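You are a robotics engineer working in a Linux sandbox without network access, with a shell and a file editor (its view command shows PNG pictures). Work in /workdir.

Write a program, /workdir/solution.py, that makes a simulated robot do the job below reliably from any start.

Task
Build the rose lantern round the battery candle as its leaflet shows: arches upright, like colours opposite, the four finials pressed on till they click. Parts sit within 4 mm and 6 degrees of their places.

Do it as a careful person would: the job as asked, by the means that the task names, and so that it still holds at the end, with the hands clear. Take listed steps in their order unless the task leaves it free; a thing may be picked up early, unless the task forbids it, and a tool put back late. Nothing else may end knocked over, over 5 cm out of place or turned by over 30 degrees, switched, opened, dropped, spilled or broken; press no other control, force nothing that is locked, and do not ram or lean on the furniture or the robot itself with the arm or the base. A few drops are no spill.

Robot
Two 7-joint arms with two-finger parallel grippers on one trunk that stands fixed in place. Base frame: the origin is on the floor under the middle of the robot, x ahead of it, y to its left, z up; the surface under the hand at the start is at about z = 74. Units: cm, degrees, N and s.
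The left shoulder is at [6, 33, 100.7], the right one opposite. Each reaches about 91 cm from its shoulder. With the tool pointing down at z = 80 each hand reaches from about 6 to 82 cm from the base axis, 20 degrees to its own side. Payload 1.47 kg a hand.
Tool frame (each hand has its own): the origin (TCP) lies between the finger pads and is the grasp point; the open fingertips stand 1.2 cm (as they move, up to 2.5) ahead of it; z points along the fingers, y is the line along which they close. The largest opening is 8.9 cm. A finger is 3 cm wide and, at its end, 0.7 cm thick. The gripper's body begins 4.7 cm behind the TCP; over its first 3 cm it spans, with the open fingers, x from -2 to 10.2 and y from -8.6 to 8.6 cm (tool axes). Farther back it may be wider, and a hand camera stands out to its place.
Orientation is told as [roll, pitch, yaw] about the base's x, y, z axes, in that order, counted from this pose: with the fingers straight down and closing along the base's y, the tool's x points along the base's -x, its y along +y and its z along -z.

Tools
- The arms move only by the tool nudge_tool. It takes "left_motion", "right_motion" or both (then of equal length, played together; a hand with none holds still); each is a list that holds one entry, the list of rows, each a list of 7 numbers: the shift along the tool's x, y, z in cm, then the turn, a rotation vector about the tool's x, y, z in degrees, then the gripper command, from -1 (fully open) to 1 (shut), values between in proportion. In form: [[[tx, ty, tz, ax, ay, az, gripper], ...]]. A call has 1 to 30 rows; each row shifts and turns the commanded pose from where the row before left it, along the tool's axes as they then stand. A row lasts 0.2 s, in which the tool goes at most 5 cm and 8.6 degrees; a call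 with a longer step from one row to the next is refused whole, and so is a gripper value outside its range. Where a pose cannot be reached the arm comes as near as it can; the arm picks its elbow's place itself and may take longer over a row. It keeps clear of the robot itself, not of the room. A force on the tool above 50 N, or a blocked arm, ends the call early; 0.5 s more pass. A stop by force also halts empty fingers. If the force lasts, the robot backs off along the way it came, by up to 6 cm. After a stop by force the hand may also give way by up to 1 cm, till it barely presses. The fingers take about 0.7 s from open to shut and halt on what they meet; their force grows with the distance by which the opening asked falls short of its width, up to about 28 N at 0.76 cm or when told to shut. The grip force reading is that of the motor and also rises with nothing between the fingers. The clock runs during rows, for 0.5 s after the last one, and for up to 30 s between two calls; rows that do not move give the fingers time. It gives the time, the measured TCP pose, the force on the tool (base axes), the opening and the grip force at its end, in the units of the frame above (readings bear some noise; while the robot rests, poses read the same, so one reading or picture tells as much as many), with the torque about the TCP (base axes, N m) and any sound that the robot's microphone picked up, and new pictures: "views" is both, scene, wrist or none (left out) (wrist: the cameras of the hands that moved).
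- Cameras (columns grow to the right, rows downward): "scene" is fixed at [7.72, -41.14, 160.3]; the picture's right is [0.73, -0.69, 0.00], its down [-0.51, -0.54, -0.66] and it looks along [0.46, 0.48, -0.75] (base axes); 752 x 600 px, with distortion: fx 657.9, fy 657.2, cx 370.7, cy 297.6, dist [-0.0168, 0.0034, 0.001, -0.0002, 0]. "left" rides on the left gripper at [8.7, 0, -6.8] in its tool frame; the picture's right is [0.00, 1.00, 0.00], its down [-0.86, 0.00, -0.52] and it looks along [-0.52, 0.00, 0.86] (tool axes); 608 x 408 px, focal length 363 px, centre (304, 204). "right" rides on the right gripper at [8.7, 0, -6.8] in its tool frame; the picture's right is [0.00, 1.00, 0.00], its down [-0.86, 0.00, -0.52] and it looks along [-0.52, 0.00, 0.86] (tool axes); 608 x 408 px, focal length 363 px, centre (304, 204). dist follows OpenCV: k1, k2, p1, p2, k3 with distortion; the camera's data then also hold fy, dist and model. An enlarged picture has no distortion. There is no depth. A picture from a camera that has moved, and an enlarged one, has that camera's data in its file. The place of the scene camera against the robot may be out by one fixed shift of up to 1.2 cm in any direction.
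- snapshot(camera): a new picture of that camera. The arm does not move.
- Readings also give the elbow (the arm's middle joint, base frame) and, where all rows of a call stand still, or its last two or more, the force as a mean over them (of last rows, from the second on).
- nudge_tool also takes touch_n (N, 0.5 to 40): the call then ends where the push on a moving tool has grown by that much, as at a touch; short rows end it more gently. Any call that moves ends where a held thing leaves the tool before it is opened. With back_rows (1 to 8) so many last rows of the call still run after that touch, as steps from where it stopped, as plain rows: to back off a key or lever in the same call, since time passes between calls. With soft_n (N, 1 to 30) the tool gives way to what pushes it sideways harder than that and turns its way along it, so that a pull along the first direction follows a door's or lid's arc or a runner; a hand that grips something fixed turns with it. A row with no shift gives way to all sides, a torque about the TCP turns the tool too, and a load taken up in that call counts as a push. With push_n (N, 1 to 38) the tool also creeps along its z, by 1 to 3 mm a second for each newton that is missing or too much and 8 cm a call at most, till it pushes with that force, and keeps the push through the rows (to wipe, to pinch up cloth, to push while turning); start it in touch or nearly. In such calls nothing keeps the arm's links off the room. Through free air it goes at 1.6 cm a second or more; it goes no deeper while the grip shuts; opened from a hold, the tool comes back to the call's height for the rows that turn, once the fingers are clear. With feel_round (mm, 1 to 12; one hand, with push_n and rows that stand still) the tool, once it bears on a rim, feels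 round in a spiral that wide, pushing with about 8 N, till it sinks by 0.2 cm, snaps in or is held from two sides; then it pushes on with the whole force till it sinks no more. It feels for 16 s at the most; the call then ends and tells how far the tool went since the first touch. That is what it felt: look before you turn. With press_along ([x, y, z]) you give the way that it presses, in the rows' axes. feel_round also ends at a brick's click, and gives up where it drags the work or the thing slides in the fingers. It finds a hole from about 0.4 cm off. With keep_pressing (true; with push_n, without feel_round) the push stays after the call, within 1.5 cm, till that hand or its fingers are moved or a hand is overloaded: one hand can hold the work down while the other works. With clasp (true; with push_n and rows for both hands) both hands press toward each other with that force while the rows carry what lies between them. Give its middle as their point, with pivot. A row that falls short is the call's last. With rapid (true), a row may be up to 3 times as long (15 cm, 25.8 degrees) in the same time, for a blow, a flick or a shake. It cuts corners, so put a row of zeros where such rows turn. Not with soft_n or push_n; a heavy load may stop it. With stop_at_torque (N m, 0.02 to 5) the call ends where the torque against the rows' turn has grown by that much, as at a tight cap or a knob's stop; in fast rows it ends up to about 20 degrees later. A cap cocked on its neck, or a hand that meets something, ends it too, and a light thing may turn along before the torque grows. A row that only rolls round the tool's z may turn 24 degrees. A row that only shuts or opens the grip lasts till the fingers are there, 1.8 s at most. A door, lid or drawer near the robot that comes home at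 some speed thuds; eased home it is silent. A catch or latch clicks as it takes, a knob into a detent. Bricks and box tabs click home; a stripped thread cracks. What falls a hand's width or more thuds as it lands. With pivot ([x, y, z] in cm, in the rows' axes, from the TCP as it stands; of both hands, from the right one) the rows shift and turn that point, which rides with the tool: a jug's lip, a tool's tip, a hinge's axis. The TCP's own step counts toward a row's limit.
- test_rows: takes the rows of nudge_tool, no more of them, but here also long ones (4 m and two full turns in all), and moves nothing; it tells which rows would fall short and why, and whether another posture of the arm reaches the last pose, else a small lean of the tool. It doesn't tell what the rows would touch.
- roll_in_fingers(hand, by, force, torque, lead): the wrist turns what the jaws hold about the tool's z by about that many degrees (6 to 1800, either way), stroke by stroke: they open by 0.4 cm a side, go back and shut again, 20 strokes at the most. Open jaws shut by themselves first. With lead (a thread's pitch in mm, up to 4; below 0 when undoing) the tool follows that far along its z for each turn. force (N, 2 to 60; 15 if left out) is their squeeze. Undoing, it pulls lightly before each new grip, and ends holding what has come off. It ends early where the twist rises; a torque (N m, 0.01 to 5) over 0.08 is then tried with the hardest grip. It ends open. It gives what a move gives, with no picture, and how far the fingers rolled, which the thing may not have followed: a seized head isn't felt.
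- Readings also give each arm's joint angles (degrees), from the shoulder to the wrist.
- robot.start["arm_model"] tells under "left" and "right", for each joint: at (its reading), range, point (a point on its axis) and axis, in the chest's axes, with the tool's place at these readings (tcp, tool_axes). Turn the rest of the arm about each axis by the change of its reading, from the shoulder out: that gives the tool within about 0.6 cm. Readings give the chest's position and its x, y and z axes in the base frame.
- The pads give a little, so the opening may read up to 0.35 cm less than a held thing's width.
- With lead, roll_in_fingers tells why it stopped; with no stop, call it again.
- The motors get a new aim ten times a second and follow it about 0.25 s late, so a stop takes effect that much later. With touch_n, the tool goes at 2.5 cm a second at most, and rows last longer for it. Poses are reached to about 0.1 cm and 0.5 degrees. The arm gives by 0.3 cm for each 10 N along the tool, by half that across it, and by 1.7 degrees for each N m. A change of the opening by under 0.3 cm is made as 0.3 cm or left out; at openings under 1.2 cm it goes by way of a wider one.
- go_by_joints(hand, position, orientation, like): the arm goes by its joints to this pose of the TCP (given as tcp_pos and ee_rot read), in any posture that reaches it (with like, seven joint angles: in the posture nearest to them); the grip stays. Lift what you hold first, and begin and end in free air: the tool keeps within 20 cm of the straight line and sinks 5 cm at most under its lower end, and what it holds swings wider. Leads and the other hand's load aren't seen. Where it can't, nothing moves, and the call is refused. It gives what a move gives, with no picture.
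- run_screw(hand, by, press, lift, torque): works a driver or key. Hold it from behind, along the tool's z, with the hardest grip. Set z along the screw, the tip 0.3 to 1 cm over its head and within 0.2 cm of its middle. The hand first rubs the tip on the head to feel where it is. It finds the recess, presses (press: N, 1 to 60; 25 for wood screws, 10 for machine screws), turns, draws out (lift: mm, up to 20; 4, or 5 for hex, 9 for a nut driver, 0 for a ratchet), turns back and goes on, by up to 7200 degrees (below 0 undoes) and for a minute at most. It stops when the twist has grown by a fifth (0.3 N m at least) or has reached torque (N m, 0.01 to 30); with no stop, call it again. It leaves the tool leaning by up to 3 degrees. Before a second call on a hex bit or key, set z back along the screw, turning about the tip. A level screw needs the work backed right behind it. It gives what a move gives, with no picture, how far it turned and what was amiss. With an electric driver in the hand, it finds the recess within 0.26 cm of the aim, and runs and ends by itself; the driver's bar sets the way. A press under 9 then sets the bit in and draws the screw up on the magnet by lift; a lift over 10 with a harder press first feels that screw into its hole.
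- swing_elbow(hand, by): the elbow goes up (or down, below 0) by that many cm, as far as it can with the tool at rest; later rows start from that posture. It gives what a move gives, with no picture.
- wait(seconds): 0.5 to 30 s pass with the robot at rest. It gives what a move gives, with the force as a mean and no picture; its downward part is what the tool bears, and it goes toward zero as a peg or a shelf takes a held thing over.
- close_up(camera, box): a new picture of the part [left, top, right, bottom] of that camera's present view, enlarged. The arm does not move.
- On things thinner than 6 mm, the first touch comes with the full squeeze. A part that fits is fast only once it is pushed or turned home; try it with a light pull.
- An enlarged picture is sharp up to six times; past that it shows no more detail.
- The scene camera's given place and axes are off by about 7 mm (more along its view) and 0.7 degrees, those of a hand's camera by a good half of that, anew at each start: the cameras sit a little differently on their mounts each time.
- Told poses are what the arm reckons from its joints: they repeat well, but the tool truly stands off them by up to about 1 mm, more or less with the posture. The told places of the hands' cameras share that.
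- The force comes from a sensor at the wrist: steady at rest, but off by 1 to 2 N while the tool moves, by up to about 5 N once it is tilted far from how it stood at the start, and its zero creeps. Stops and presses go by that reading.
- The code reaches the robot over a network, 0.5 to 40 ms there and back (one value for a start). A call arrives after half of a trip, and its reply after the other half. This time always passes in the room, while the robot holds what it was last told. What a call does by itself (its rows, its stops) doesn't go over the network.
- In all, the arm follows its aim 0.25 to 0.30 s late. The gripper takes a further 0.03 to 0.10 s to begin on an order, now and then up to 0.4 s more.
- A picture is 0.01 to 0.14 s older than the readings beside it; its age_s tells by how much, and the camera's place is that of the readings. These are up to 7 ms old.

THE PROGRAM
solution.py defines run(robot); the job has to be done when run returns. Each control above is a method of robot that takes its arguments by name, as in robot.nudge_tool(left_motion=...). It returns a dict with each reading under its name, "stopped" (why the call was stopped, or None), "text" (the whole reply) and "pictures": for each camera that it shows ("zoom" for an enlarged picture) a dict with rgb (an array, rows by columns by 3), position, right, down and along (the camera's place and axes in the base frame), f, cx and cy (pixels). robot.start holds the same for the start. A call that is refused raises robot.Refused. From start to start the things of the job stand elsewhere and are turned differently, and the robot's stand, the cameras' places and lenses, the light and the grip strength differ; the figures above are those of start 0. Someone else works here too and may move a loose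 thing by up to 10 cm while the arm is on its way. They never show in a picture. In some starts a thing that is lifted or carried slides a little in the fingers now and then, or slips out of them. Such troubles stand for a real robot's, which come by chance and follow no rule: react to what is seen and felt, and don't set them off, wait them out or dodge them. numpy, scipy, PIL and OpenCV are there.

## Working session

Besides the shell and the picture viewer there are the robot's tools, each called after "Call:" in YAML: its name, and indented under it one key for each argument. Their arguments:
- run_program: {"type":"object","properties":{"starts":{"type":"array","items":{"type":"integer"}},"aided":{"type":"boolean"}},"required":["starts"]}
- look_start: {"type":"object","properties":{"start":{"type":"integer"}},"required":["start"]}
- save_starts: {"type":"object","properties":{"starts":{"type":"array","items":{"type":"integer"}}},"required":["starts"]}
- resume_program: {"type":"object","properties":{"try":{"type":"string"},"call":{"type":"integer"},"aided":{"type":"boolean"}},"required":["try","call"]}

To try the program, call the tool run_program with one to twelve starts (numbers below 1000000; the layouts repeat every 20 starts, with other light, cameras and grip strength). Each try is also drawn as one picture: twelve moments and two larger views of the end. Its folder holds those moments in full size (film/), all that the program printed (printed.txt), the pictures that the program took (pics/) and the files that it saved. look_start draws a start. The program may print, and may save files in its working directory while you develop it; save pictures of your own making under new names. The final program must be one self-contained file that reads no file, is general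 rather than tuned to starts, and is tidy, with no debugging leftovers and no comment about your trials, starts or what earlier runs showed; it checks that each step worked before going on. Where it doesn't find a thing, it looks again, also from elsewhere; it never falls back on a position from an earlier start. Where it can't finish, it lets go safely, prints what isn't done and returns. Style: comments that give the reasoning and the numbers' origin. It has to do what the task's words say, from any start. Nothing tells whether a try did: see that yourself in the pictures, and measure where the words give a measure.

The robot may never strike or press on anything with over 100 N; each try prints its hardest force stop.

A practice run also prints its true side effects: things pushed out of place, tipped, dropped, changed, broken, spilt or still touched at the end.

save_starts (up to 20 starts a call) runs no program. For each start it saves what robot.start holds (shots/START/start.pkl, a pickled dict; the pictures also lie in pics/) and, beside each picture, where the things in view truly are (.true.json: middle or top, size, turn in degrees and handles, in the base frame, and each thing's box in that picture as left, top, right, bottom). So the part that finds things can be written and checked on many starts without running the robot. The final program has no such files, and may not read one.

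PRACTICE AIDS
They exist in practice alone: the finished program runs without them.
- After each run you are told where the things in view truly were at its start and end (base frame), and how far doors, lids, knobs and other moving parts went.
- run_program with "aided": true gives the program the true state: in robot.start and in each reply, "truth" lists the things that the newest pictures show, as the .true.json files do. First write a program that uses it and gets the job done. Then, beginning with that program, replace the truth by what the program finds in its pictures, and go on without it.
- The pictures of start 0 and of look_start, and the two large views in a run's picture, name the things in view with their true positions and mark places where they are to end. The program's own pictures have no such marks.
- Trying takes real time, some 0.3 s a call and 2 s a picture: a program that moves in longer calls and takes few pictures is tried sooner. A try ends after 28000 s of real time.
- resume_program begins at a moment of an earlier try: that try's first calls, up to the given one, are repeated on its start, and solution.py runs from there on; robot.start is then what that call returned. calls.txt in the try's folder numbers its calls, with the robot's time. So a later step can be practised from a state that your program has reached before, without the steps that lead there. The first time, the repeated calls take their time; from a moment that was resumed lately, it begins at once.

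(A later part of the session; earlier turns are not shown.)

View /workdir/tmp/a.png

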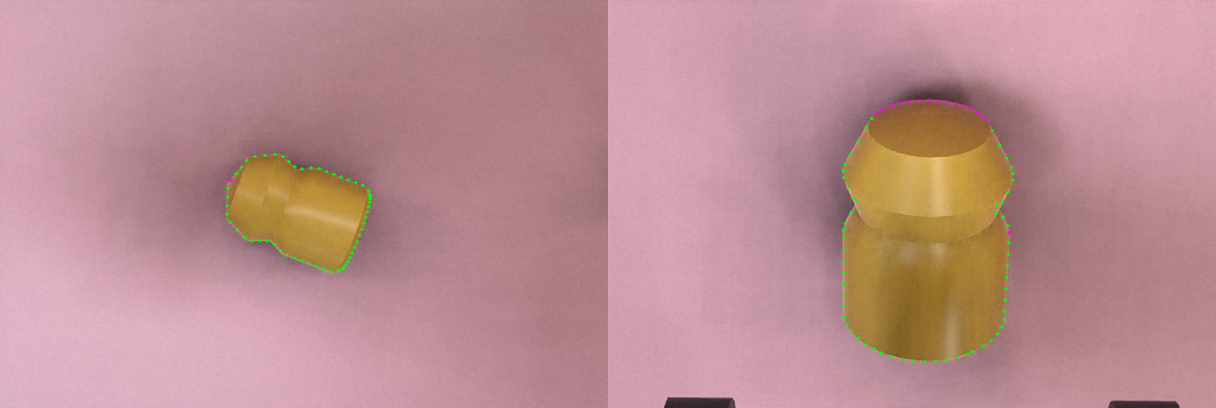

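Call:
run_program:
  starts: [116,117,118,119,103,104,109,110,120,132,133,137]

```text
start 116: the program ran to its end; ended at 998 s after 529 calls; force stops 0; side effects: none; picture: runs/038_start116/film.png
truly, at the start (base frame, cm): lantern plinth middle [63.9, -11.9, 75.2], turned -173.0 degrees; grooved post middle [50.0, 2.0, 81.3], turned -90.0 degrees; red window panel middle [50.2, 12.0, 79.5], turned -90.0 degrees; grooved post middle [55.0, 2.0, 81.3], turned -90.0 degrees; green window panel middle [55.2, 12.0, 79.5], turned -90.0 degrees; grooved post middle [60.0, 2.0, 81.3], turned -90.0 degrees; red window panel middle [60.2, 12.0, 79.5], turned -90.0 degrees; grooved post middle [65.0, 2.0, 81.3], turned -90.0 degrees; green window panel middle [65.2, 12.0, 79.5], turned -90.0 degrees; lantern crown middle [62.0, -31.8, 75.6], turned -90.0 degrees; battery candle middle [49.3, -33.5, 76.3], turned -47.0 degrees; finial middle [40.6, -22.6, 74.8], turned 133.0 degrees; finial middle [51.1, -40.5, 75.2], turned 33.0 degrees; finial middle [54.2, -44.7, 75.2], turned 4.0 degrees; finial middle [55.0, -41.2, 75.2], turned 67.0 degrees; lantern parts tray middle [58.0, -35.3, 74.6], turned -90.0 degrees
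truly, at the end (base frame, cm): lantern plinth middle [64.0, -11.8, 75.2], turned -173.0 degrees; grooved post middle [60.0, -16.8, 81.5], turned -83.0 degrees; red window panel middle [63.5, -7.3, 81.3], turned -173.0 degrees; grooved post middle [69.0, -15.8, 81.5], turned -83.0 degrees; green window panel middle [68.5, -11.3, 81.3], turned -83.0 degrees; grooved post middle [59.0, -7.9, 81.5], turned -83.0 degrees; red window panel middle [64.6, -16.3, 81.3], turned -173.0 degrees; grooved post middle [67.9, -6.8, 81.5], turned -83.0 degrees; green window panel middle [59.5, -12.4, 81.3], turned -83.0 degrees; lantern crown middle [64.0, -11.8, 86.8], turned -83.0 degrees; finial middle [69.0, -15.8, 88.5], turned -68.0 degrees; finial middle [67.9, -6.8, 88.5], turned -38.0 degrees; folded cream t-shirt middle [55.5, -60.4, 77.1], turned -89.0 degrees; folded cream t-shirt middle [56.5, -60.0, 75.0], turned -91.0 degrees
[529] Done: the lantern is built.

start 117: the program ran to its end; ended at 1242 s after 631 calls; force stops 0; side effects: none; picture: runs/038_start117/film.png
truly, at the start (base frame, cm): lantern plinth middle [61.4, 2.2, 75.2], turned -77.0 degrees; grooved post middle [55.0, 17.0, 81.3], turned -90.0 degrees; red window panel middle [55.2, 27.0, 79.5], turned -90.0 degrees; grooved post middle [60.0, 17.0, 81.3], turned -90.0 degrees; green window panel middle [60.2, 27.0, 79.5], turned -90.0 degrees; grooved post middle [65.0, 17.0, 81.3], turned -90.0 degrees; red window panel middle [65.2, 27.0, 79.5], turned -90.0 degrees; grooved post middle [70.0, 17.0, 81.3], turned -90.0 degrees; green window panel middle [70.2, 27.0, 79.5], turned -90.0 degrees; lantern crown middle [67.0, -16.8, 75.6], turned -90.0 degrees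; battery candle middle [56.8, -27.0, 76.3], turned -95.0 degrees; finial middle [42.5, -14.4, 74.8], turned -149.0 degrees; finial middle [52.8, -21.9, 75.2], turned 48.0 degrees; finial middle [74.0, -28.9, 75.2], turned 46.0 degrees; finial middle [55.0, -17.5, 75.2], turned 63.0 degrees; panel rack middle [62.5, 23.0, 75.0], turned -90.0 degrees
truly, at the end (base frame, cm): lantern plinth middle [61.4, 2.2, 75.2], turned -77.0 degrees; grooved post middle [56.0, 5.6, 81.5], turned -77.0 degrees; red window panel middle [65.8, 3.2, 81.3], turned -77.0 degrees; grooved post middle [66.8, -1.1, 81.5], turned -77.0 degrees; green window panel middle [62.5, -2.2, 81.3], turned 13.0 degrees; grooved post middle [64.7, 7.6, 81.5], turned -76.0 degrees; red window panel middle [57.0, 1.2, 81.3], turned -77.0 degrees; grooved post middle [58.0, -3.2, 81.5], turned -167.0 degrees; green window panel middle [60.4, 6.6, 81.3], turned 13.0 degrees; lantern crown middle [61.3, 2.2, 86.8], turned -76.0 degrees; battery candle middle [61.4, 2.2, 77.8], turned -111.0 degrees; finial middle [64.7, 7.6, 88.5], turned -1.0 degrees; finial middle [55.9, 5.6, 88.5], turned -72.0 degrees; finial middle [66.8, -1.1, 88.5], turned -93.0 degrees; finial middle [58.0, -3.2, 88.5], turned -64.0 degrees; folded cream t-shirt middle [60.5, -45.4, 77.1], turned -89.0 degrees
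[631] Done: the lantern is built.

start 118: the program ran to its end; ended at 1162 s after 618 calls; force stops 0; side effects: none; picture: runs/038_start118/film.png
truly, at the start (base frame, cm): lantern plinth middle [60.2, 7.4, 75.2], turned -19.0 degrees; grooved post middle [50.0, 22.0, 81.3], turned -90.0 degrees; red window panel middle [50.2, 32.0, 79.5], turned -90.0 degrees; grooved post middle [55.0, 22.0, 81.3], turned -90.0 degrees; green window panel middle [55.2, 32.0, 79.5], turned -90.0 degrees; grooved post middle [60.0, 22.0, 81.3], turned -90.0 degrees; red window panel middle [60.2, 32.0, 79.5], turned -90.0 degrees; grooved post middle [65.0, 22.0, 81.3], turned -90.0 degrees; green window panel middle [65.2, 32.0, 79.5], turned -90.0 degrees; lantern crown middle [62.0, -11.8, 75.6], turned -90.0 degrees; battery candle middle [48.2, -23.2, 76.3], turned -115.0 degrees; finial middle [41.5, -14.6, 74.8], turned 74.0 degrees; finial middle [53.6, -16.1, 75.2], turned 163.0 degrees; finial middle [56.5, -25.1, 75.2], turned -100.0 degrees; finial middle [67.5, -24.7, 75.2], turned 149.0 degrees; panel rack middle [57.5, 28.0, 75.0], turned -90.0 degrees
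truly, at the end (base frame, cm): lantern plinth middle [60.2, 7.5, 75.2], turned -19.0 degrees; grooved post middle [57.4, 13.2, 81.5], turned -109.0 degrees; red window panel middle [61.8, 11.7, 81.3], turned -19.0 degrees; grooved post middle [65.9, 10.2, 81.5], turned -109.0 degrees; green window panel middle [64.5, 6.0, 81.3], turned -109.0 degrees; grooved post middle [63.0, 1.8, 81.5], turned -109.0 degrees; red window panel middle [58.7, 3.2, 81.3], turned -19.0 degrees; grooved post middle [54.5, 4.7, 81.5], turned -109.0 degrees; green window panel middle [56.0, 9.0, 81.3], turned -109.0 degrees; lantern crown middle [60.3, 7.5, 86.8], turned -109.0 degrees; battery candle middle [60.2, 7.6, 77.8], turned -165.0 degrees; finial middle [54.5, 4.7, 88.5], turned -65.0 degrees; finial middle [65.9, 10.2, 88.5], turned 72.0 degrees; finial middle [57.4, 13.2, 88.5], turned -34.0 degrees; finial middle [63.0, 1.8, 88.5], turned 116.0 degrees; folded cream t-shirt middle [55.5, -40.5, 77.1], turned -89.0 degrees
[618] Done: the lantern is built.

start 119: the program ran to its end; ended at 1072 s after 560 calls; force stops 0; side effects: none; picture: runs/038_start119/film.png
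truly, at the start (base frame, cm): lantern plinth middle [63.8, 7.6, 75.2], turned 172.0 degrees; grooved post middle [50.0, 22.0, 81.3], turned -90.0 degrees; red window panel middle [50.2, 32.0, 79.5], turned -90.0 degrees; grooved post middle [55.0, 22.0, 81.3], turned -90.0 degrees; green window panel middle [55.2, 32.0, 79.5], turned -90.0 degrees; grooved post middle [60.0, 22.0, 81.3], turned -90.0 degrees; red window panel middle [60.2, 32.0, 79.5], turned -90.0 degrees; grooved post middle [65.0, 22.0, 81.3], turned -90.0 degrees; green window panel middle [65.2, 32.0, 79.5], turned -90.0 degrees; lantern crown middle [62.0, -11.8, 75.6], turned -90.0 degrees; battery candle middle [63.0, -24.5, 76.3], turned 144.0 degrees; finial middle [36.0, -14.8, 74.8], turned -13.0 degrees; finial middle [77.7, -27.8, 74.8], turned -116.0 degrees; finial middle [47.4, -20.1, 75.2], turned -117.0 degrees; finial middle [53.2, -13.0, 75.2], turned -88.0 degrees; lantern parts tray middle [58.0, -15.3, 74.6], turned -90.0 degrees
truly, at the end (base frame, cm): lantern plinth middle [63.7, 7.7, 75.2], turned 172.0 degrees; grooved post middle [67.6, 2.7, 81.5], turned -98.0 degrees; red window panel middle [68.3, 7.1, 81.3], turned -98.0 degrees; grooved post middle [58.7, 3.8, 81.5], turned -97.0 degrees; green window panel middle [64.4, 12.2, 81.3], turned -7.0 degrees; grooved post middle [59.9, 12.8, 81.5], turned -98.0 degrees; red window panel middle [59.3, 8.3, 81.3], turned -98.0 degrees; grooved post middle [68.8, 11.6, 81.5], turned -97.0 degrees; green window panel middle [63.2, 3.2, 81.3], turned -7.0 degrees; lantern crown middle [63.7, 7.7, 86.8], turned -98.0 degrees; battery candle middle [63.8, 7.8, 77.8], turned 106.0 degrees; finial middle [58.7, 3.8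, 88.5], turned 36.0 degrees; finial middle [67.6, 2.7, 88.5], turned 67.0 degrees; finial middle [59.9, 12.7, 88.5], turned 70.0 degrees; finial middle [68.8, 11.6, 88.5], turned 34.0 degrees; folded cream t-shirt middle [55.5, -40.4, 77.1], turned -89.0 degrees
[560] Done: the lantern is built.

start 103: the program ran to its end; ended at 1112 s after 568 calls; force stops 0; side effects: none; picture: runs/038_start103/film.png
truly, at the start (base frame, cm): lantern plinth middle [57.5, -3.4, 75.2], turned -107.0 degrees; grooved post middle [55.2, 12.4, 81.3], turned -94.0 degrees; red window panel middle [56.1, 22.4, 79.5], turned -94.0 degrees; grooved post middle [60.1, 12.1, 81.3], turned -94.0 degrees; green window panel middle [61.1, 22.0, 79.5], turned -94.0 degrees; grooved post middle [65.1, 11.7, 81.3], turned -94.0 degrees; red window panel middle [66.1, 21.6, 79.5], turned -94.0 degrees; grooved post middle [70.1, 11.3, 81.3], turned -94.0 degrees; green window panel middle [71.1, 21.2, 79.5], turned -94.0 degrees; lantern crown middle [67.0, -21.8, 75.6], turned -90.0 degrees; battery candle middle [61.0, -33.9, 76.3], turned -152.0 degrees; finial middle [43.1, -15.6, 74.8], turned 100.0 degrees; finial middle [55.0, -33.9, 75.2], turned 156.0 degrees; finial middle [70.6, -33.9, 75.2], turned -169.0 degrees; finial middle [52.5, -20.6, 75.2], turned -52.0 degrees; lantern parts tray middle [63.0, -25.3, 74.6], turned -90.0 degrees
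truly, at the end (base frame, cm): lantern plinth middle [57.6, -3.4, 75.2], turned -107.0 degrees; grooved post middle [54.6, 2.2, 81.5], turned -107.0 degrees; red window panel middle [62.0, -4.7, 81.3], turned -107.0 degrees; grooved post middle [63.2, -0.4, 81.5], turned -107.0 degrees; green window panel middle [59.0, 0.9, 81.3], turned -17.0 degrees; grooved post middle [60.5, -9.0, 81.5], turned -108.0 degrees; red window panel middle [53.3, -2.0, 81.3], turned -107.0 degrees; grooved post middle [52.0, -6.4, 81.5], turned -107.0 degrees; green window panel middle [56.3, -7.8, 81.3], turned -17.0 degrees; lantern crown middle [57.6, -3.4, 86.8], turned -17.0 degrees; battery candle middle [57.6, -3.4, 77.8], turned -20.0 degrees; finial middle [52.0, -6.4, 88.5], turned 74.0 degrees; finial middle [60.5, -9.0, 88.5], turned -93.0 degrees; finial middle [54.6, 2.2, 88.5], turned -62.0 degrees; finial middle [63.2, -0.4, 88.5], turned 25.0 degrees; folded cream t-shirt middle [60.5, -50.4, 77.1], turned -89.0 degrees
[568] Done: the lantern is built.

start 104: the program ran to its end; ended at 1018 s after 534 calls; force stops 0; side effects: none; picture: runs/038_start104/film.png
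truly, at the start (base frame, cm): lantern plinth middle [66.9, 2.3, 75.2], turned -157.0 degrees; grooved post middle [55.0, 17.0, 81.3], turned -90.0 degrees; red window panel middle [55.2, 27.0, 79.5], turned -90.0 degrees; grooved post middle [60.0, 17.0, 81.3], turned -90.0 degrees; green window panel middle [60.2, 27.0, 79.5], turned -90.0 degrees; grooved post middle [65.0, 17.0, 81.3], turned -90.0 degrees; red window panel middle [65.2, 27.0, 79.5], turned -90.0 degrees; grooved post middle [70.0, 17.0, 81.3], turned -90.0 degrees; green window panel middle [70.2, 27.0, 79.5], turned -90.0 degrees; lantern crown middle [67.0, -16.8, 75.6], turned -90.0 degrees; battery candle middle [67.0, -27.5, 76.3], turned -90.0 degrees; finial middle [39.7, -8.8, 74.8], turned 85.0 degrees; finial middle [57.6, -22.7, 75.2], turned -13.0 degrees; finial middle [52.3, -25.2, 75.2], turned 0.0 degrees; finial middle [56.4, -13.5, 75.2], turned -54.0 degrees; lantern parts tray middle [63.0, -20.3, 74.6], turned -90.0 degrees
truly, at the end (base frame, cm): lantern plinth middle [66.9, 2.2, 75.2], turned -157.0 degrees; grooved post middle [72.8, -0.2, 81.5], turned -158.0 degrees; red window panel middle [65.2, 6.4, 81.3], turned 23.0 degrees; grooved post middle [64.5, -3.7, 81.5], turned -158.0 degrees; green window panel middle [62.7, 0.4, 81.3], turned -67.0 degrees; grooved post middle [69.3, 8.1, 81.5], turned -67.0 degrees; red window panel middle [68.7, -1.9, 81.3], turned 23.0 degrees; grooved post middle [61.0, 4.6, 81.5], turned -157.0 degrees; green window panel middle [71.1, 3.9, 81.3], turned -67.0 degrees; lantern crown middle [66.9, 2.3, 86.8], turned -67.0 degrees; battery candle middle [67.0, 2.2, 77.8], turned -149.0 degrees; finial middle [61.0, 4.6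, 88.5], turned -37.0 degrees; finial middle [72.8, -0.2, 88.5], turned 36.0 degrees; finial middle [69.3, 8.1, 88.5], turned 38.0 degrees; finial middle [64.5, -3.7, 88.5], turned -54.0 degrees; folded cream t-shirt middle [60.5, -45.4, 77.1], turned -89.0 degrees
[534] Done: the lantern is built.

start 109: the program ran to its end; ended at 1379 s after 746 calls; force stops 0; side effects: none; picture: runs/038_start109/film.png
truly, at the start (base frame, cm): lantern plinth middle [70.1, -14.0, 75.2], turned 78.0 degrees; grooved post middle [60.0, 2.0, 81.3], turned -90.0 degrees; red window panel middle [60.2, 12.0, 79.5], turned -90.0 degrees; grooved post middle [65.0, 2.0, 81.3], turned -90.0 degrees; green window panel middle [65.2, 12.0, 79.5], turned -90.0 degrees; grooved post middle [70.0, 2.0, 81.3], turned -90.0 degrees; red window panel middle [70.2, 12.0, 79.5], turned -90.0 degrees; grooved post middle [75.0, 2.0, 81.3], turned -90.0 degrees; green window panel middle [75.2, 12.0, 79.5], turned -90.0 degrees; lantern crown middle [72.0, -31.8, 75.6], turned -90.0 degrees; battery candle middle [78.3, -44.6, 76.3], turned -146.0 degrees; finial middle [63.4, -26.1, 75.2], turned -125.0 degrees; finial middle [73.0, -42.8, 75.2], turned 15.0 degrees; finial middle [65.6, -45.0, 75.2], turned 46.0 degrees; finial middle [64.5, -41.6, 75.2], turned 26.0 degrees; lantern parts tray middle [68.0, -35.3, 74.6], turned -90.0 degrees
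truly, at the end (base frame, cm): lantern plinth middle [70.2, -14.1, 75.2], turned 78.0 degrees; grooved post middle [73.7, -19.4, 81.5], turned -102.0 degrees; red window panel middle [65.7, -13.1, 81.3], turned -101.0 degrees; grooved post middle [64.8, -17.6, 81.5], turned -101.0 degrees; green window panel middle [69.3, -18.4, 81.3], turned 168.0 degrees; grooved post middle [75.5, -10.6, 81.5], turned -102.0 degrees; red window panel middle [74.6, -15.0, 81.3], turned -102.0 degrees; grooved post middle [66.7, -8.7, 81.5], turned -102.0 degrees; green window panel middle [71.1, -9.7, 81.3], turned -12.0 degrees; lantern crown middle [70.2, -14.1, 86.8], turned -102.0 degrees; battery candle middle [70.2, -14.0, 77.8], turned -158.0 degrees; finial middle [66.7, -8.7, 88.5], turned 35.0 degrees; finial middle [75.6, -10.6, 88.5], turned -90.0 degrees; finial middle [73.7, -19.4, 88.5], turned -87.0 degrees; finial middle [64.8, -17.6, 88.5], turned -56.0 degrees; folded cream t-shirt middle [65.5, -60.4, 77.1], turned -89.0 degrees
[746] Done: the lantern is built.

start 110: the program ran to its end; ended at 1013 s after 543 calls; force stops 0; side effects: none; picture: runs/038_start110/film.png
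truly, at the start (base frame, cm): lantern plinth middle [62.8, -2.1, 75.2], turned 67.0 degrees; grooved post middle [59.5, 13.0, 81.3], turned -95.0 degrees; red window panel middle [60.6, 23.0, 79.5], turned -95.0 degrees; grooved post middle [64.5, 12.6, 81.3], turned -95.0 degrees; green window panel middle [65.6, 22.5, 79.5], turned -95.0 degrees; grooved post middle [69.5, 12.2, 81.3], turned -95.0 degrees; red window panel middle [70.6, 22.1, 79.5], turned -95.0 degrees; grooved post middle [74.5, 11.7, 81.3], turned -95.0 degrees; green window panel middle [75.5, 21.7, 79.5], turned -95.0 degrees; lantern crown middle [72.0, -21.8, 75.6], turned -90.0 degrees; battery candle middle [74.7, -34.2, 76.3], turned 101.0 degrees; finial middle [47.9, -13.1, 74.8], turned 130.0 degrees; finial middle [57.7, -23.0, 75.2], turned -133.0 degrees; finial middle [64.3, -35.4, 75.2], turned 23.0 degrees; finial middle [59.9, -26.9, 75.2], turned 42.0 degrees; lantern parts tray middle [68.0, -25.3, 74.6], turned -90.0 degrees
truly, at the end (base frame, cm): lantern plinth middle [62.9, -2.1, 75.2], turned 67.0 degrees; grooved post middle [68.8, 0.3, 81.5], turned -112.0 degrees; red window panel middle [67.1, -3.8, 81.3], turned -113.0 degrees; grooved post middle [60.5, 3.8, 81.5], turned -113.0 degrees; green window panel middle [64.7, 2.1, 81.3], turned -23.0 degrees; grooved post middle [57.0, -4.4, 81.5], turned -114.0 degrees; red window panel middle [58.7, -0.3, 81.3], turned -113.0 degrees; grooved post middle [65.3, -8.0, 81.5], turned -113.0 degrees; green window panel middle [61.2, -6.3, 81.3], turned -23.0 degrees; lantern crown middle [62.9, -2.0, 86.8], turned -23.0 degrees; battery candle middle [63.0, -2.0, 77.8], turned -133.0 degrees; finial middle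 [65.3, -8.0, 88.5], turned 38.0 degrees; finial middle [60.5, 3.8, 88.5], turned -40.0 degrees; finial middle [68.7, 0.3, 88.5], turned -136.0 degrees; finial middle [57.0, -4.4, 88.5], turned -38.0 degrees; folded cream t-shirt middle [65.5, -50.4, 77.1], turned -89.0 degrees
[543] Done: the lantern is built.

start 120: the program ran to its end; ended at 941 s after 499 calls; force stops 0; side effects: none; picture: runs/038_start120/film.png
truly, at the start (base frame, cm): lantern plinth middle [50.5, -1.0, 75.2], turned -173.0 degrees; grooved post middle [50.0, 12.0, 81.3], turned -90.0 degrees; red window panel middle [50.2, 22.0, 79.5], turned -90.0 degrees; grooved post middle [55.0, 12.0, 81.3], turned -90.0 degrees; green window panel middle [55.2, 22.0, 79.5], turned -90.0 degrees; grooved post middle [60.0, 12.0, 81.3], turned -90.0 degrees; red window panel middle [60.2, 22.0, 79.5], turned -90.0 degrees; grooved post middle [65.0, 12.0, 81.3], turned -90.0 degrees; green window panel middle [65.2, 22.0, 79.5], turned -90.0 degrees; lantern crown middle [62.0, -21.8, 75.6], turned -90.0 degrees; battery candle middle [60.2, -33.3, 76.3], turned -43.0 degrees; finial middle [41.1, -23.7, 74.8], turned 119.0 degrees; finial middle [52.5, -22.8, 75.2], turned 160.0 degrees; finial middle [53.7, -31.9, 75.2], turned 35.0 degrees; finial middle [48.9, -30.6, 75.2], turned 65.0 degrees; panel rack middle [57.5, 18.0, 75.0], turned -90.0 degrees
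truly, at the end (base frame, cm): lantern plinth middle [50.5, -1.0, 75.2], turned -172.0 degrees; grooved post middle [46.7, -6.1, 81.5], turned -172.0 degrees; red window panel middle [51.2, -5.5, 81.3], turned 8.0 degrees; grooved post middle [54.4, 4.1, 81.5], turned -83.0 degrees; green window panel middle [55.0, -0.5, 81.3], turned -82.0 degrees; grooved post middle [45.5, 2.8, 81.5], turned -82.0 degrees; red window panel middle [50.0, 3.5, 81.3], turned 8.0 degrees; grooved post middle [55.6, -4.9, 81.5], turned -173.0 degrees; green window panel middle [46.1, -1.7, 81.3], turned -82.0 degrees; lantern crown middle [50.6, -1.1, 86.8], turned -82.0 degrees; battery candle middle [50.6, -1.0, 77.8], turned 85.0 degrees; finial middle [54.4, 4.1, 88.5], turned 99.0 degrees; finial middle [45.5, 2.8, 88.5], turned 15.0 degrees; finial middle [55.6, -4.9, 88.5], turned 22.0 degrees; finial middle [46.7, -6.1, 88.5], turned 54.0 degrees; folded cream t-shirt middle [55.5, -50.4, 77.1], turned -89.0 degrees
[499] Done: the lantern is built.

start 132: the program ran to its end; ended at 1015 s after 516 calls; force stops 0; side effects: none; picture: runs/038_start132/film.png
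truly, at the start (base frame, cm): lantern plinth middle [62.1, 1.6, 75.2], turned 102.0 degrees; grooved post middle [55.0, 17.0, 81.3], turned -90.0 degrees; red window panel middle [55.2, 27.0, 79.5], turned -90.0 degrees; grooved post middle [60.0, 17.0, 81.3], turned -90.0 degrees; green window panel middle [60.2, 27.0, 79.5], turned -90.0 degrees; grooved post middle [65.0, 17.0, 81.3], turned -90.0 degrees; red window panel middle [65.2, 27.0, 79.5], turned -90.0 degrees; grooved post middle [70.0, 17.0, 81.3], turned -90.0 degrees; green window panel middle [70.2, 27.0, 79.5], turned -90.0 degrees; lantern crown middle [67.0, -16.8, 75.6], turned -90.0 degrees; battery candle middle [71.3, -28.7, 76.3], turned 59.0 degrees; finial middle [52.7, -10.8, 75.2], turned -64.0 degrees; finial middle [60.3, -25.5, 75.2], turned 166.0 degrees; finial middle [56.5, -16.1, 75.2], turned -23.0 degrees; finial middle [83.1, -22.1, 74.8], turned 78.0 degrees; lantern parts tray middle [63.0, -20.3, 74.6], turned -90.0 degrees
truly, at the end (base frame, cm): lantern plinth middle [62.1, 1.6, 75.2], turned 103.0 degrees; grooved post middle [58.7, -3.8, 81.5], turned -168.0 degrees; red window panel middle [63.2, -2.8, 81.3], turned 13.0 degrees; grooved post middle [67.5, -1.8, 81.5], turned -78.0 degrees; green window panel middle [66.6, 2.6, 81.3], turned -78.0 degrees; grooved post middle [65.6, 6.9, 81.5], turned -77.0 degrees; red window panel middle [61.2, 6.0, 81.3], turned 13.0 degrees; grooved post middle [56.8, 5.0, 81.5], turned -77.0 degrees; green window panel middle [57.8, 0.6, 81.3], turned -78.0 degrees; lantern crown middle [62.2, 1.5, 86.8], turned -77.0 degrees; battery candle middle [62.2, 1.6, 77.8], turned 12.0 degrees; finial middle [58.7, -3.8, 88.5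], turned 22.0 degrees; finial middle [56.8, 5.0, 88.5], turned 61.0 degrees; finial middle [67.5, -1.8, 88.5], turned -64.0 degrees; finial middle [65.6, 6.9, 88.5], turned -93.0 degrees; folded cream t-shirt middle [60.5, -45.4, 77.1], turned -89.0 degrees
[516] Done: the lantern is built.

start 133: the program ran to its end; ended at 1089 s after 567 calls; force stops 0; side effects: none; picture: runs/038_start133/film.png
truly, at the start (base frame, cm): lantern plinth middle [55.0, -2.0, 75.2], turned -175.0 degrees; grooved post middle [50.0, 12.0, 81.3], turned -90.0 degrees; red window panel middle [50.2, 22.0, 79.5], turned -90.0 degrees; grooved post middle [55.0, 12.0, 81.3], turned -90.0 degrees; green window panel middle [55.2, 22.0, 79.5], turned -90.0 degrees; grooved post middle [60.0, 12.0, 81.3], turned -90.0 degrees; red window panel middle [60.2, 22.0, 79.5], turned -90.0 degrees; grooved post middle [65.0, 12.0, 81.3], turned -90.0 degrees; green window panel middle [65.2, 22.0, 79.5], turned -90.0 degrees; lantern crown middle [62.0, -21.8, 75.6], turned -90.0 degrees; battery candle middle [65.7, -34.2, 76.3], turned -167.0 degrees; finial middle [52.9, -16.4, 75.2], turned 68.0 degrees; finial middle [57.5, -29.9, 75.2], turned 62.0 degrees; finial middle [49.3, -34.0, 75.2], turned 98.0 degrees; finial middle [47.4, -30.0, 75.2], turned -49.0 degrees; lantern parts tray middle [58.0, -25.3, 74.6], turned -90.0 degrees
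truly, at the end (base frame, cm): lantern plinth middle [54.9, -2.1, 75.2], turned -174.0 degrees; grooved post middle [59.8, -6.2, 81.5], turned -84.0 degrees; red window panel middle [59.4, -1.8, 81.3], turned -84.0 degrees; grooved post middle [50.9, -7.0, 81.5], turned -174.0 degrees; green window panel middle [55.4, -6.7, 81.3], turned 6.0 degrees; grooved post middle [59.0, 2.8, 81.5], turned -84.0 degrees; red window panel middle [50.5, -2.6, 81.3], turned -85.0 degrees; grooved post middle [50.0, 1.9, 81.5], turned -85.0 degrees; green window panel middle [54.6, 2.3, 81.3], turned 5.0 degrees; lantern crown middle [55.0, -2.1, 86.8], turned -85.0 degrees; battery candle middle [55.0, -2.1, 77.8], turned -42.0 degrees; finial middle [59.0, 2.8, 88.5], turned 80.0 degrees; finial middle [50.0, 1.9, 88.5], turned -69.0 degrees; finial middle [50.9, -7.0, 88.5], turned -69.0 degrees; finial middle [59.8, -6.2, 88.5], turned -99.0 degrees; folded cream t-shirt middle [55.5, -50.4, 77.1], turned -89.0 degrees
[567] Done: the lantern is built.

start 137: the program ran to its end; ended at 1326 s after 661 calls; force stops 0; side effects: none; picture: runs/038_start137/film.png
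truly, at the start (base frame, cm): lantern plinth middle [61.4, 2.2, 75.2], turned -77.0 degrees; red window panel middle [55.2, 27.0, 79.5], turned -90.0 degrees; grooved post middle [60.0, 17.0, 81.3], turned -90.0 degrees; green window panel middle [60.2, 27.0, 79.5], turned -90.0 degrees; grooved post middle [65.0, 17.0, 81.3], turned -90.0 degrees; red window panel middle [65.2, 27.0, 79.5], turned -90.0 degrees; grooved post middle [70.0, 17.0, 81.3], turned -90.0 degrees; green window panel middle [70.2, 27.0, 79.5], turned -90.0 degrees; lantern crown middle [67.0, -16.8, 75.6], turned -90.0 degrees; battery candle middle [56.8, -27.0, 76.3], turned -95.0 degrees; finial middle [42.5, -14.4, 74.8], turned -149.0 degrees; finial middle [52.8, -21.9, 75.2], turned 48.0 degrees; finial middle [74.0, -28.9, 75.2], turned 46.0 degrees; finial middle [55.0, -17.5, 75.2], turned 63.0 degrees; lantern parts tray middle [63.0, -20.3, 74.6], turned -90.0 degrees; folded cream t-shirt middle [60.5, -45.4, 77.1], turned -89.0 degrees
truly, at the end (base frame, cm): lantern plinth middle [61.3, 2.2, 75.2], turned -77.0 degrees; grooved post middle [58.0, -3.2, 81.5], turned -166.0 degrees; red window panel middle [57.0, 1.2, 81.3], turned -76.0 degrees; grooved post middle [55.9, 5.6, 81.5], turned -77.0 degrees; green window panel middle [62.4, -2.1, 81.3], turned 13.0 degrees; grooved post middle [64.7, 7.7, 81.5], turned -77.0 degrees; red window panel middle [65.8, 3.3, 81.3], turned -76.0 degrees; grooved post middle [66.8, -1.1, 81.5], turned -76.0 degrees; green window panel middle [60.4, 6.6, 81.3], turned 13.0 degrees; lantern crown middle [61.4, 2.3, 86.8], turned -77.0 degrees; battery candle middle [61.4, 2.2, 77.8], turned -53.0 degrees; finial middle [55.9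, 5.6, 88.5], turned -33.0 degrees; finial middle [58.0, -3.2, 88.5], turned -30.0 degrees; finial middle [66.8, -1.1, 88.5], turned -121.0 degrees; finial middle [64.7, 7.7, 88.5], turned -33.0 degrees; folded cream t-shirt middle [60.5, -45.4, 77.1], turned -89.0 degrees
[661] Done: the lantern is built.
```

```bash
cd /workdir; for d in runs/038_*; do echo "$d snaps=$(grep -c "'snap'" $d/log.txt) $(grep -h "Looking again\|Trying another\|PUSH\|DRAG\|PRESSTOP" $d/log.txt | cut -c1-70 | tr '\n' ';')"; done; ls runs/038_start116 runs/038_start116/film
```

```text
runs/038_start103 snaps=4 Looking again: the finial isn't where it was seen.;
runs/038_start104 snaps=4 Looking again: the candle isn't where it was seen.;
runs/038_start109 snaps=4 Looking again: the plinth isn't where it was.;Looking again: the plinth isn't where it was.;Looking again: the plinth isn't where it was.;Looking again: the plinth isn't where it was.;Looking again: the plinth isn't where it was.;
runs/038_start110 snaps=4    [469] PUSH finial?(64.3,-35.3,75.2|L89 h-19) [0. 3. 0.];
runs/038_start116 snaps=4    [390] PUSH finial?(54.3,-44.5,75.2|L89 h-42) [-2.6  1.5  0. ];
runs/038_start117 snaps=4 Looking again: the green panel slipped out of the fingers.;   [551] PUSH finial?(74.1,-28.8,75.3|L89 h-44) [-2.6  1.5  0. ];
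runs/038_start118 snaps=4 Looking again: the finial isn't where it was seen.;
runs/038_start119 snaps=4    [358] PUSH finial?(47.4,-20.3,75.3|L90 h-139) [2.9 0.8 0. ];
runs/038_start120 snaps=4 
runs/038_start132 snaps=4    [275] PUSH finial?(52.9,-10.8,75.3|L90 h-65) [ 2.6 -1.5  0. ];
runs/038_start133 snaps=4    [272] PUSH finial?(47.3,-30.0,75.3|L89 h-138) [2.9 0.8 0. ];   [282] PUSH finial?(47.4,-30.0,75.3|L89 h-138) [2.9 0.8 0. ];Trying another way: the fingers met something on their way to the fini;Trying another way: the fingers met something on their way to the fini;Trying another way: the fingers met something on their way to the fini;
runs/038_start137 snaps=4 Looking again: the green panel slipped out of the fingers.;Looking again: the finial isn't where it was seen.;   [573] PUSH finial?(74.1,-29.0,75.3|L89 h-44) [-2.6  1.5  0. ];
runs/038_start116:
calls.txt
film
film.png
log.txt
pics
printed.txt
rec.pkl
solution.py

runs/038_start116/film:
00_0s.png
01_40s.png
02_82s.png
03_113s.png
04_166s.png
05_239s.png
06_334s.png
07_468s.png
08_647s.png
09_759s.png
10_890s.png
11_998s.png
```

View /workdir/runs/038_start116/film.png

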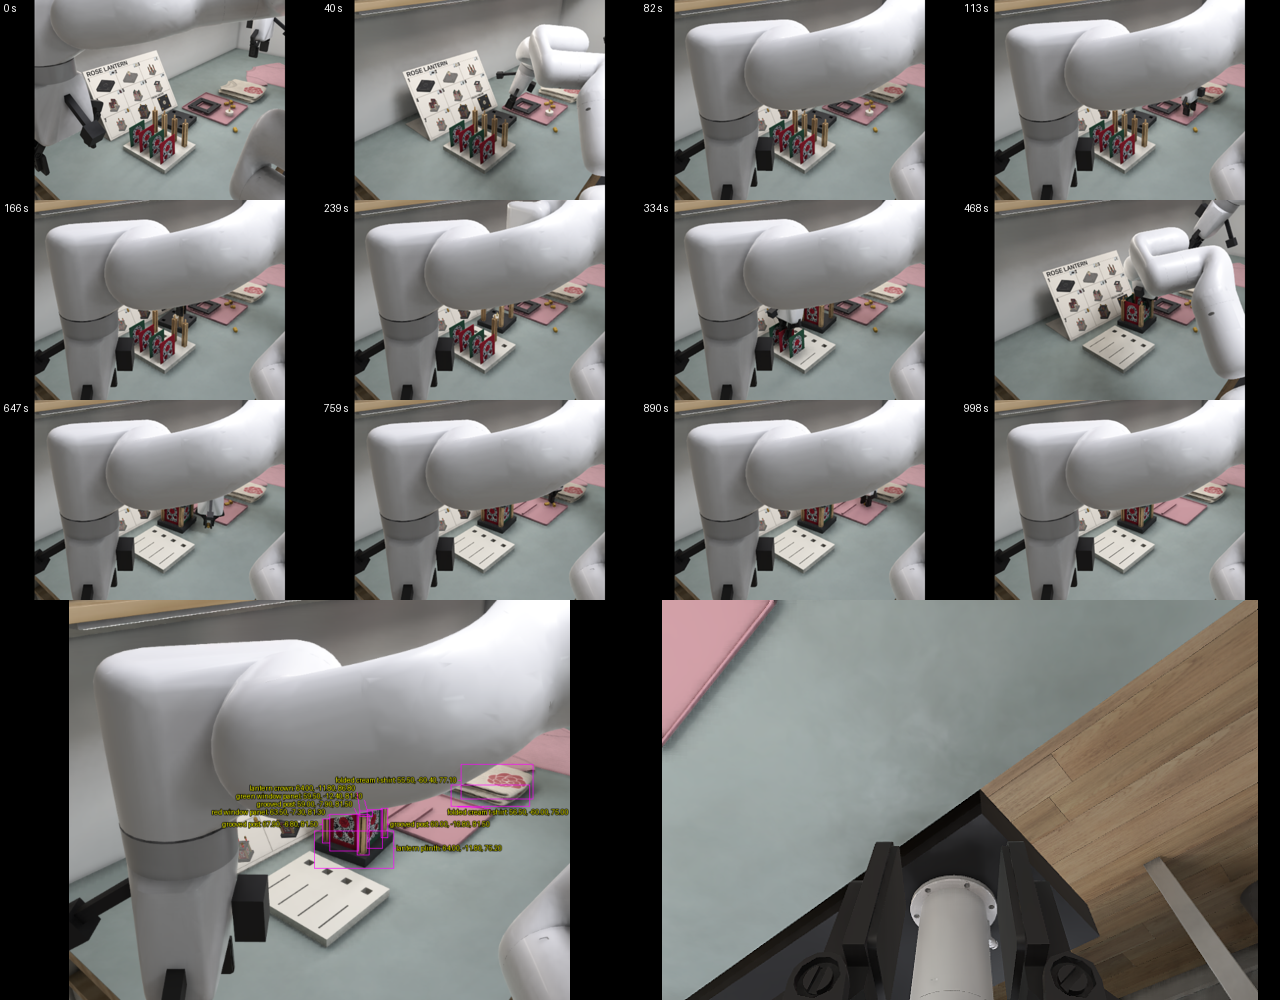

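```bash
cd /workdir; ls runs/038_start116/pics | tail -12; cat runs/038_start116/printed.txt | tail; echo; grep -n "plinth" runs/038_start109/log.txt | cut -c1-200 | head -40; echo; grep -n "Trying another\|PUSH" runs/038_start133/log.txt | cut -c1-200
```

```text
539_zoom.json
539_zoom.png
554_zoom.json
554_zoom.png
559_zoom.json
559_zoom.png
566_zoom.json
566_zoom.png
568_zoom.json
568_zoom.png
580_zoom.json
580_zoom.png
[529] Done: the lantern is built.

1:   [39] trouble in calibrate: the plinth isn't where it was
2:Looking again: the plinth isn't where it was.
3:   [78] trouble in calibrate: the plinth isn't where it was
4:Looking again: the plinth isn't where it was.
5:   [117] trouble in calibrate: the plinth isn't where it was
6:Looking again: the plinth isn't where it was.
7:   [156] trouble in calibrate: the plinth isn't where it was
8:Looking again: the plinth isn't where it was.
9:   [196] trouble in calibrate: the plinth isn't where it was
10:Looking again: the plinth isn't where it was.
11:   [236] fit plinth 97 [-0.06 -0.01  0.  ] [ 0.  -0.   0.2]
13:   [252] fit plinth 98 [ 0.    0.01 -0.  ] [-0.  -0.  -0.1]
15:   [252] found plinth(70.2,-14.0,75.2|78) post(65.0,2.1,81.3|0) post(69.9,2.1,81.4|0) post(75.0,2.1,81.3|-1) post(60.0,2.0,81.3|0) red(70.2,12.1,79.6|-269) red(60.2,12.0,79.6|89) green(75.2,12.1,79
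21:   [262] fit plinth 97 [0.01 0.04 0.  ] [-0. -0.  0.] | candle 80 [-0.02  0.03  0.02] [ 0.2 -0.1  0. ]
22:   [262] fit plinth 97 [ 0.01  0.04 -0.01] [-0. -0.  0.] | candle 80 [-0.04  0.03  0.04] [ 0.2 -0.1  0. ]
23:   [262] fit plinth 97 [ 0.01  0.03 -0.01] [-0. -0.  0.] | candle 71 [-0.21  0.02 -0.21] [-0.7  1.6 -0. ]
24:   [262] fit plinth 97 [ 0.01  0.03 -0.02] [-0. -0.  0.] | candle 72 [ 0.    0.02 -0.9 ] [-0.8  1.3 -0.1]
25:   [262] fit plinth 96 [-0.    0.03 -0.02] [-0. -0.  0.] | candle 42 [-0.06  0.01 -0.76] [-0.3 -6.6 -0. ]
26:   [264] fit plinth 96 [-0.02  0.    0.02] [-0. -0.  0.] | candle 83 [-0.    0.02 -0.01] [0.2 0.1 0. ]
27:   [264] fit plinth 96 [-0.03  0.    0.02] [-0. -0.  0.] | candle 83 [-0.    0.02 -0.01] [0.2 0.1 0. ]
28:   [264] fit plinth 96 [-0.03  0.    0.01] [-0. -0.  0.] | candle 84 [ 0.25  0.02 -0.74] [ 0.1  0.1 -0. ]
29:   [264] fit plinth 95 [-0.07 -0.03  0.02] [-0. -0.  0.] | candle 74 [-0.23 -0.03 -0.51] [ 0.9 -6.4  0.1]
30:   [264] fit plinth 96 [-0.03 -0.01  0.02] [-0. -0.  0.] | candle 49 [-0.38  0.   -0.53] [-0.1 -5.1 -0. ]
33:   [270] fit plinth 96 [-0.02 -0.01  0.  ] [-0. -0. -0.] | candle 94 [-0.09  0.03 -0.03] [-0.2  0.  -0. ]
40:   [281] fit plinth 81/85 [ 0.08 -0.11  0.02] [0.1 0.  0.3] | post 91 [-0.02  0.02 -0.01] [0.1 0.4 0. ]
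41:   [283] fit plinth 75/89 [-0.03  0.03 -0.  ] [ 0.1  0.  -0. ] | post 93 [-0.   -0.01  0.01] [-0.  -0.1 -0. ]
47:   [293] fit plinth 70/94 [ 0.01 -0.02  0.  ] [ 0.1 -0.  -0.2] | post 94 [ 0.11 -0.   -0.15] [-0.  -1.1 -0. ]
48:   [296] fit plinth 71/88 [ 0.   -0.    0.02] [ 0.1  0.  -0. ] | post 91 [-0.01  0.   -0.  ] [ 0.1 -0.1 -0. ]
53:   [303] fit plinth 84/77 [-0.01 -0.01  0.03] [0.1 0.  0.5] | post 93 [ 0.03  0.02 -0.02] [-0.   0.4  0.2]
60:   [315] fit plinth 95/62/88 [-0.05  0.12 -0.03] [-0.1  0.  -0.3] | post 86 [-0.01 -0.   -0.02] [ 0.1 -0.   0. ]
61:   [317] fit plinth 91/56/80 [-0.02 -0.03 -0.05] [ 0.   0.  -0.1] | post 90 [-0.03  0.01 -0.04] [0.  0.4 0. ]
64:   [323] fit plinth 97/75/82 [ 0.03  0.02 -0.07] [-0.   0.   0.1] | post 91 [ 0.03 -0.02 -0.01] [0.  0.1 0.3]
71:   [334] fit plinth 95/53/0/94 [ 0.03  0.02 -0.03] [-0.2  0.   0.1] | post 85 [ 0.02  0.01 -0.01] [0.  0.4 0. ]
72:   [336] fit plinth 96/53/0/95 [ 0.   -0.    0.01] [-0.2  0.1  0. ] | post 86 [-0.    0.01 -0.01] [ 0.2 -0.   0. ]
75:   [342] fit plinth 93/50/79/95 [ 0.01 -0.04  0.01] [-0.2  0.   0.1] | post 93 [-0.04  0.02 -0.  ] [-0.1  0.1 -0.2]
82:   [354] fit plinth 93/66/94/91/94 [-0.09  0.05  0.02] [-0.1  0.  -0.5] | post 95 [-0.03 -0.05  0.01] [-0.2 -0.4 -0.1]
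83:   [356] fit plinth 95/64/92/88/95 [ 0.01 -0.01  0.03] [-0.  0.  0.] | post 95 [ 0.   -0.02  0.02] [-0.1 -0.  -0. ]
88:   [363] fit plinth 95/53/94/94/93 [ 0.01 -0.05  0.03] [-0.1  0.  -0.2] | post 91 [-0.   -0.03 -0.03] [ 0.  -0.2  0.1]
95:   [377] fit plinth 90/77/91/92/91/89 [ 0.08 -0.01  0.01] [-0.1 -0.1  0.2] | red panel 95 [-0.06  0.04 -0.03] [0.1 0.2 0.2]
96:   [380] fit plinth 87/75/91/96/92/92 [ 0.01 -0.05  0.01] [-0.  -0.1  0.1] | red panel 93 [ 0.02  0.03 -0.02] [-0.   0.1 -0.1]

135:   [272] PUSH finial?(47.3,-30.0,75.3|L89 h-138) [2.9 0.8 0. ]
140:   [282] PUSH finial?(47.4,-30.0,75.3|L89 h-138) [2.9 0.8 0. ]
149:Trying another way: the fingers met something on their way to the finial.
190:Trying another way: the fingers met something on their way to the finial.
196:Trying another way: the fingers met something on their way to the finial.
```

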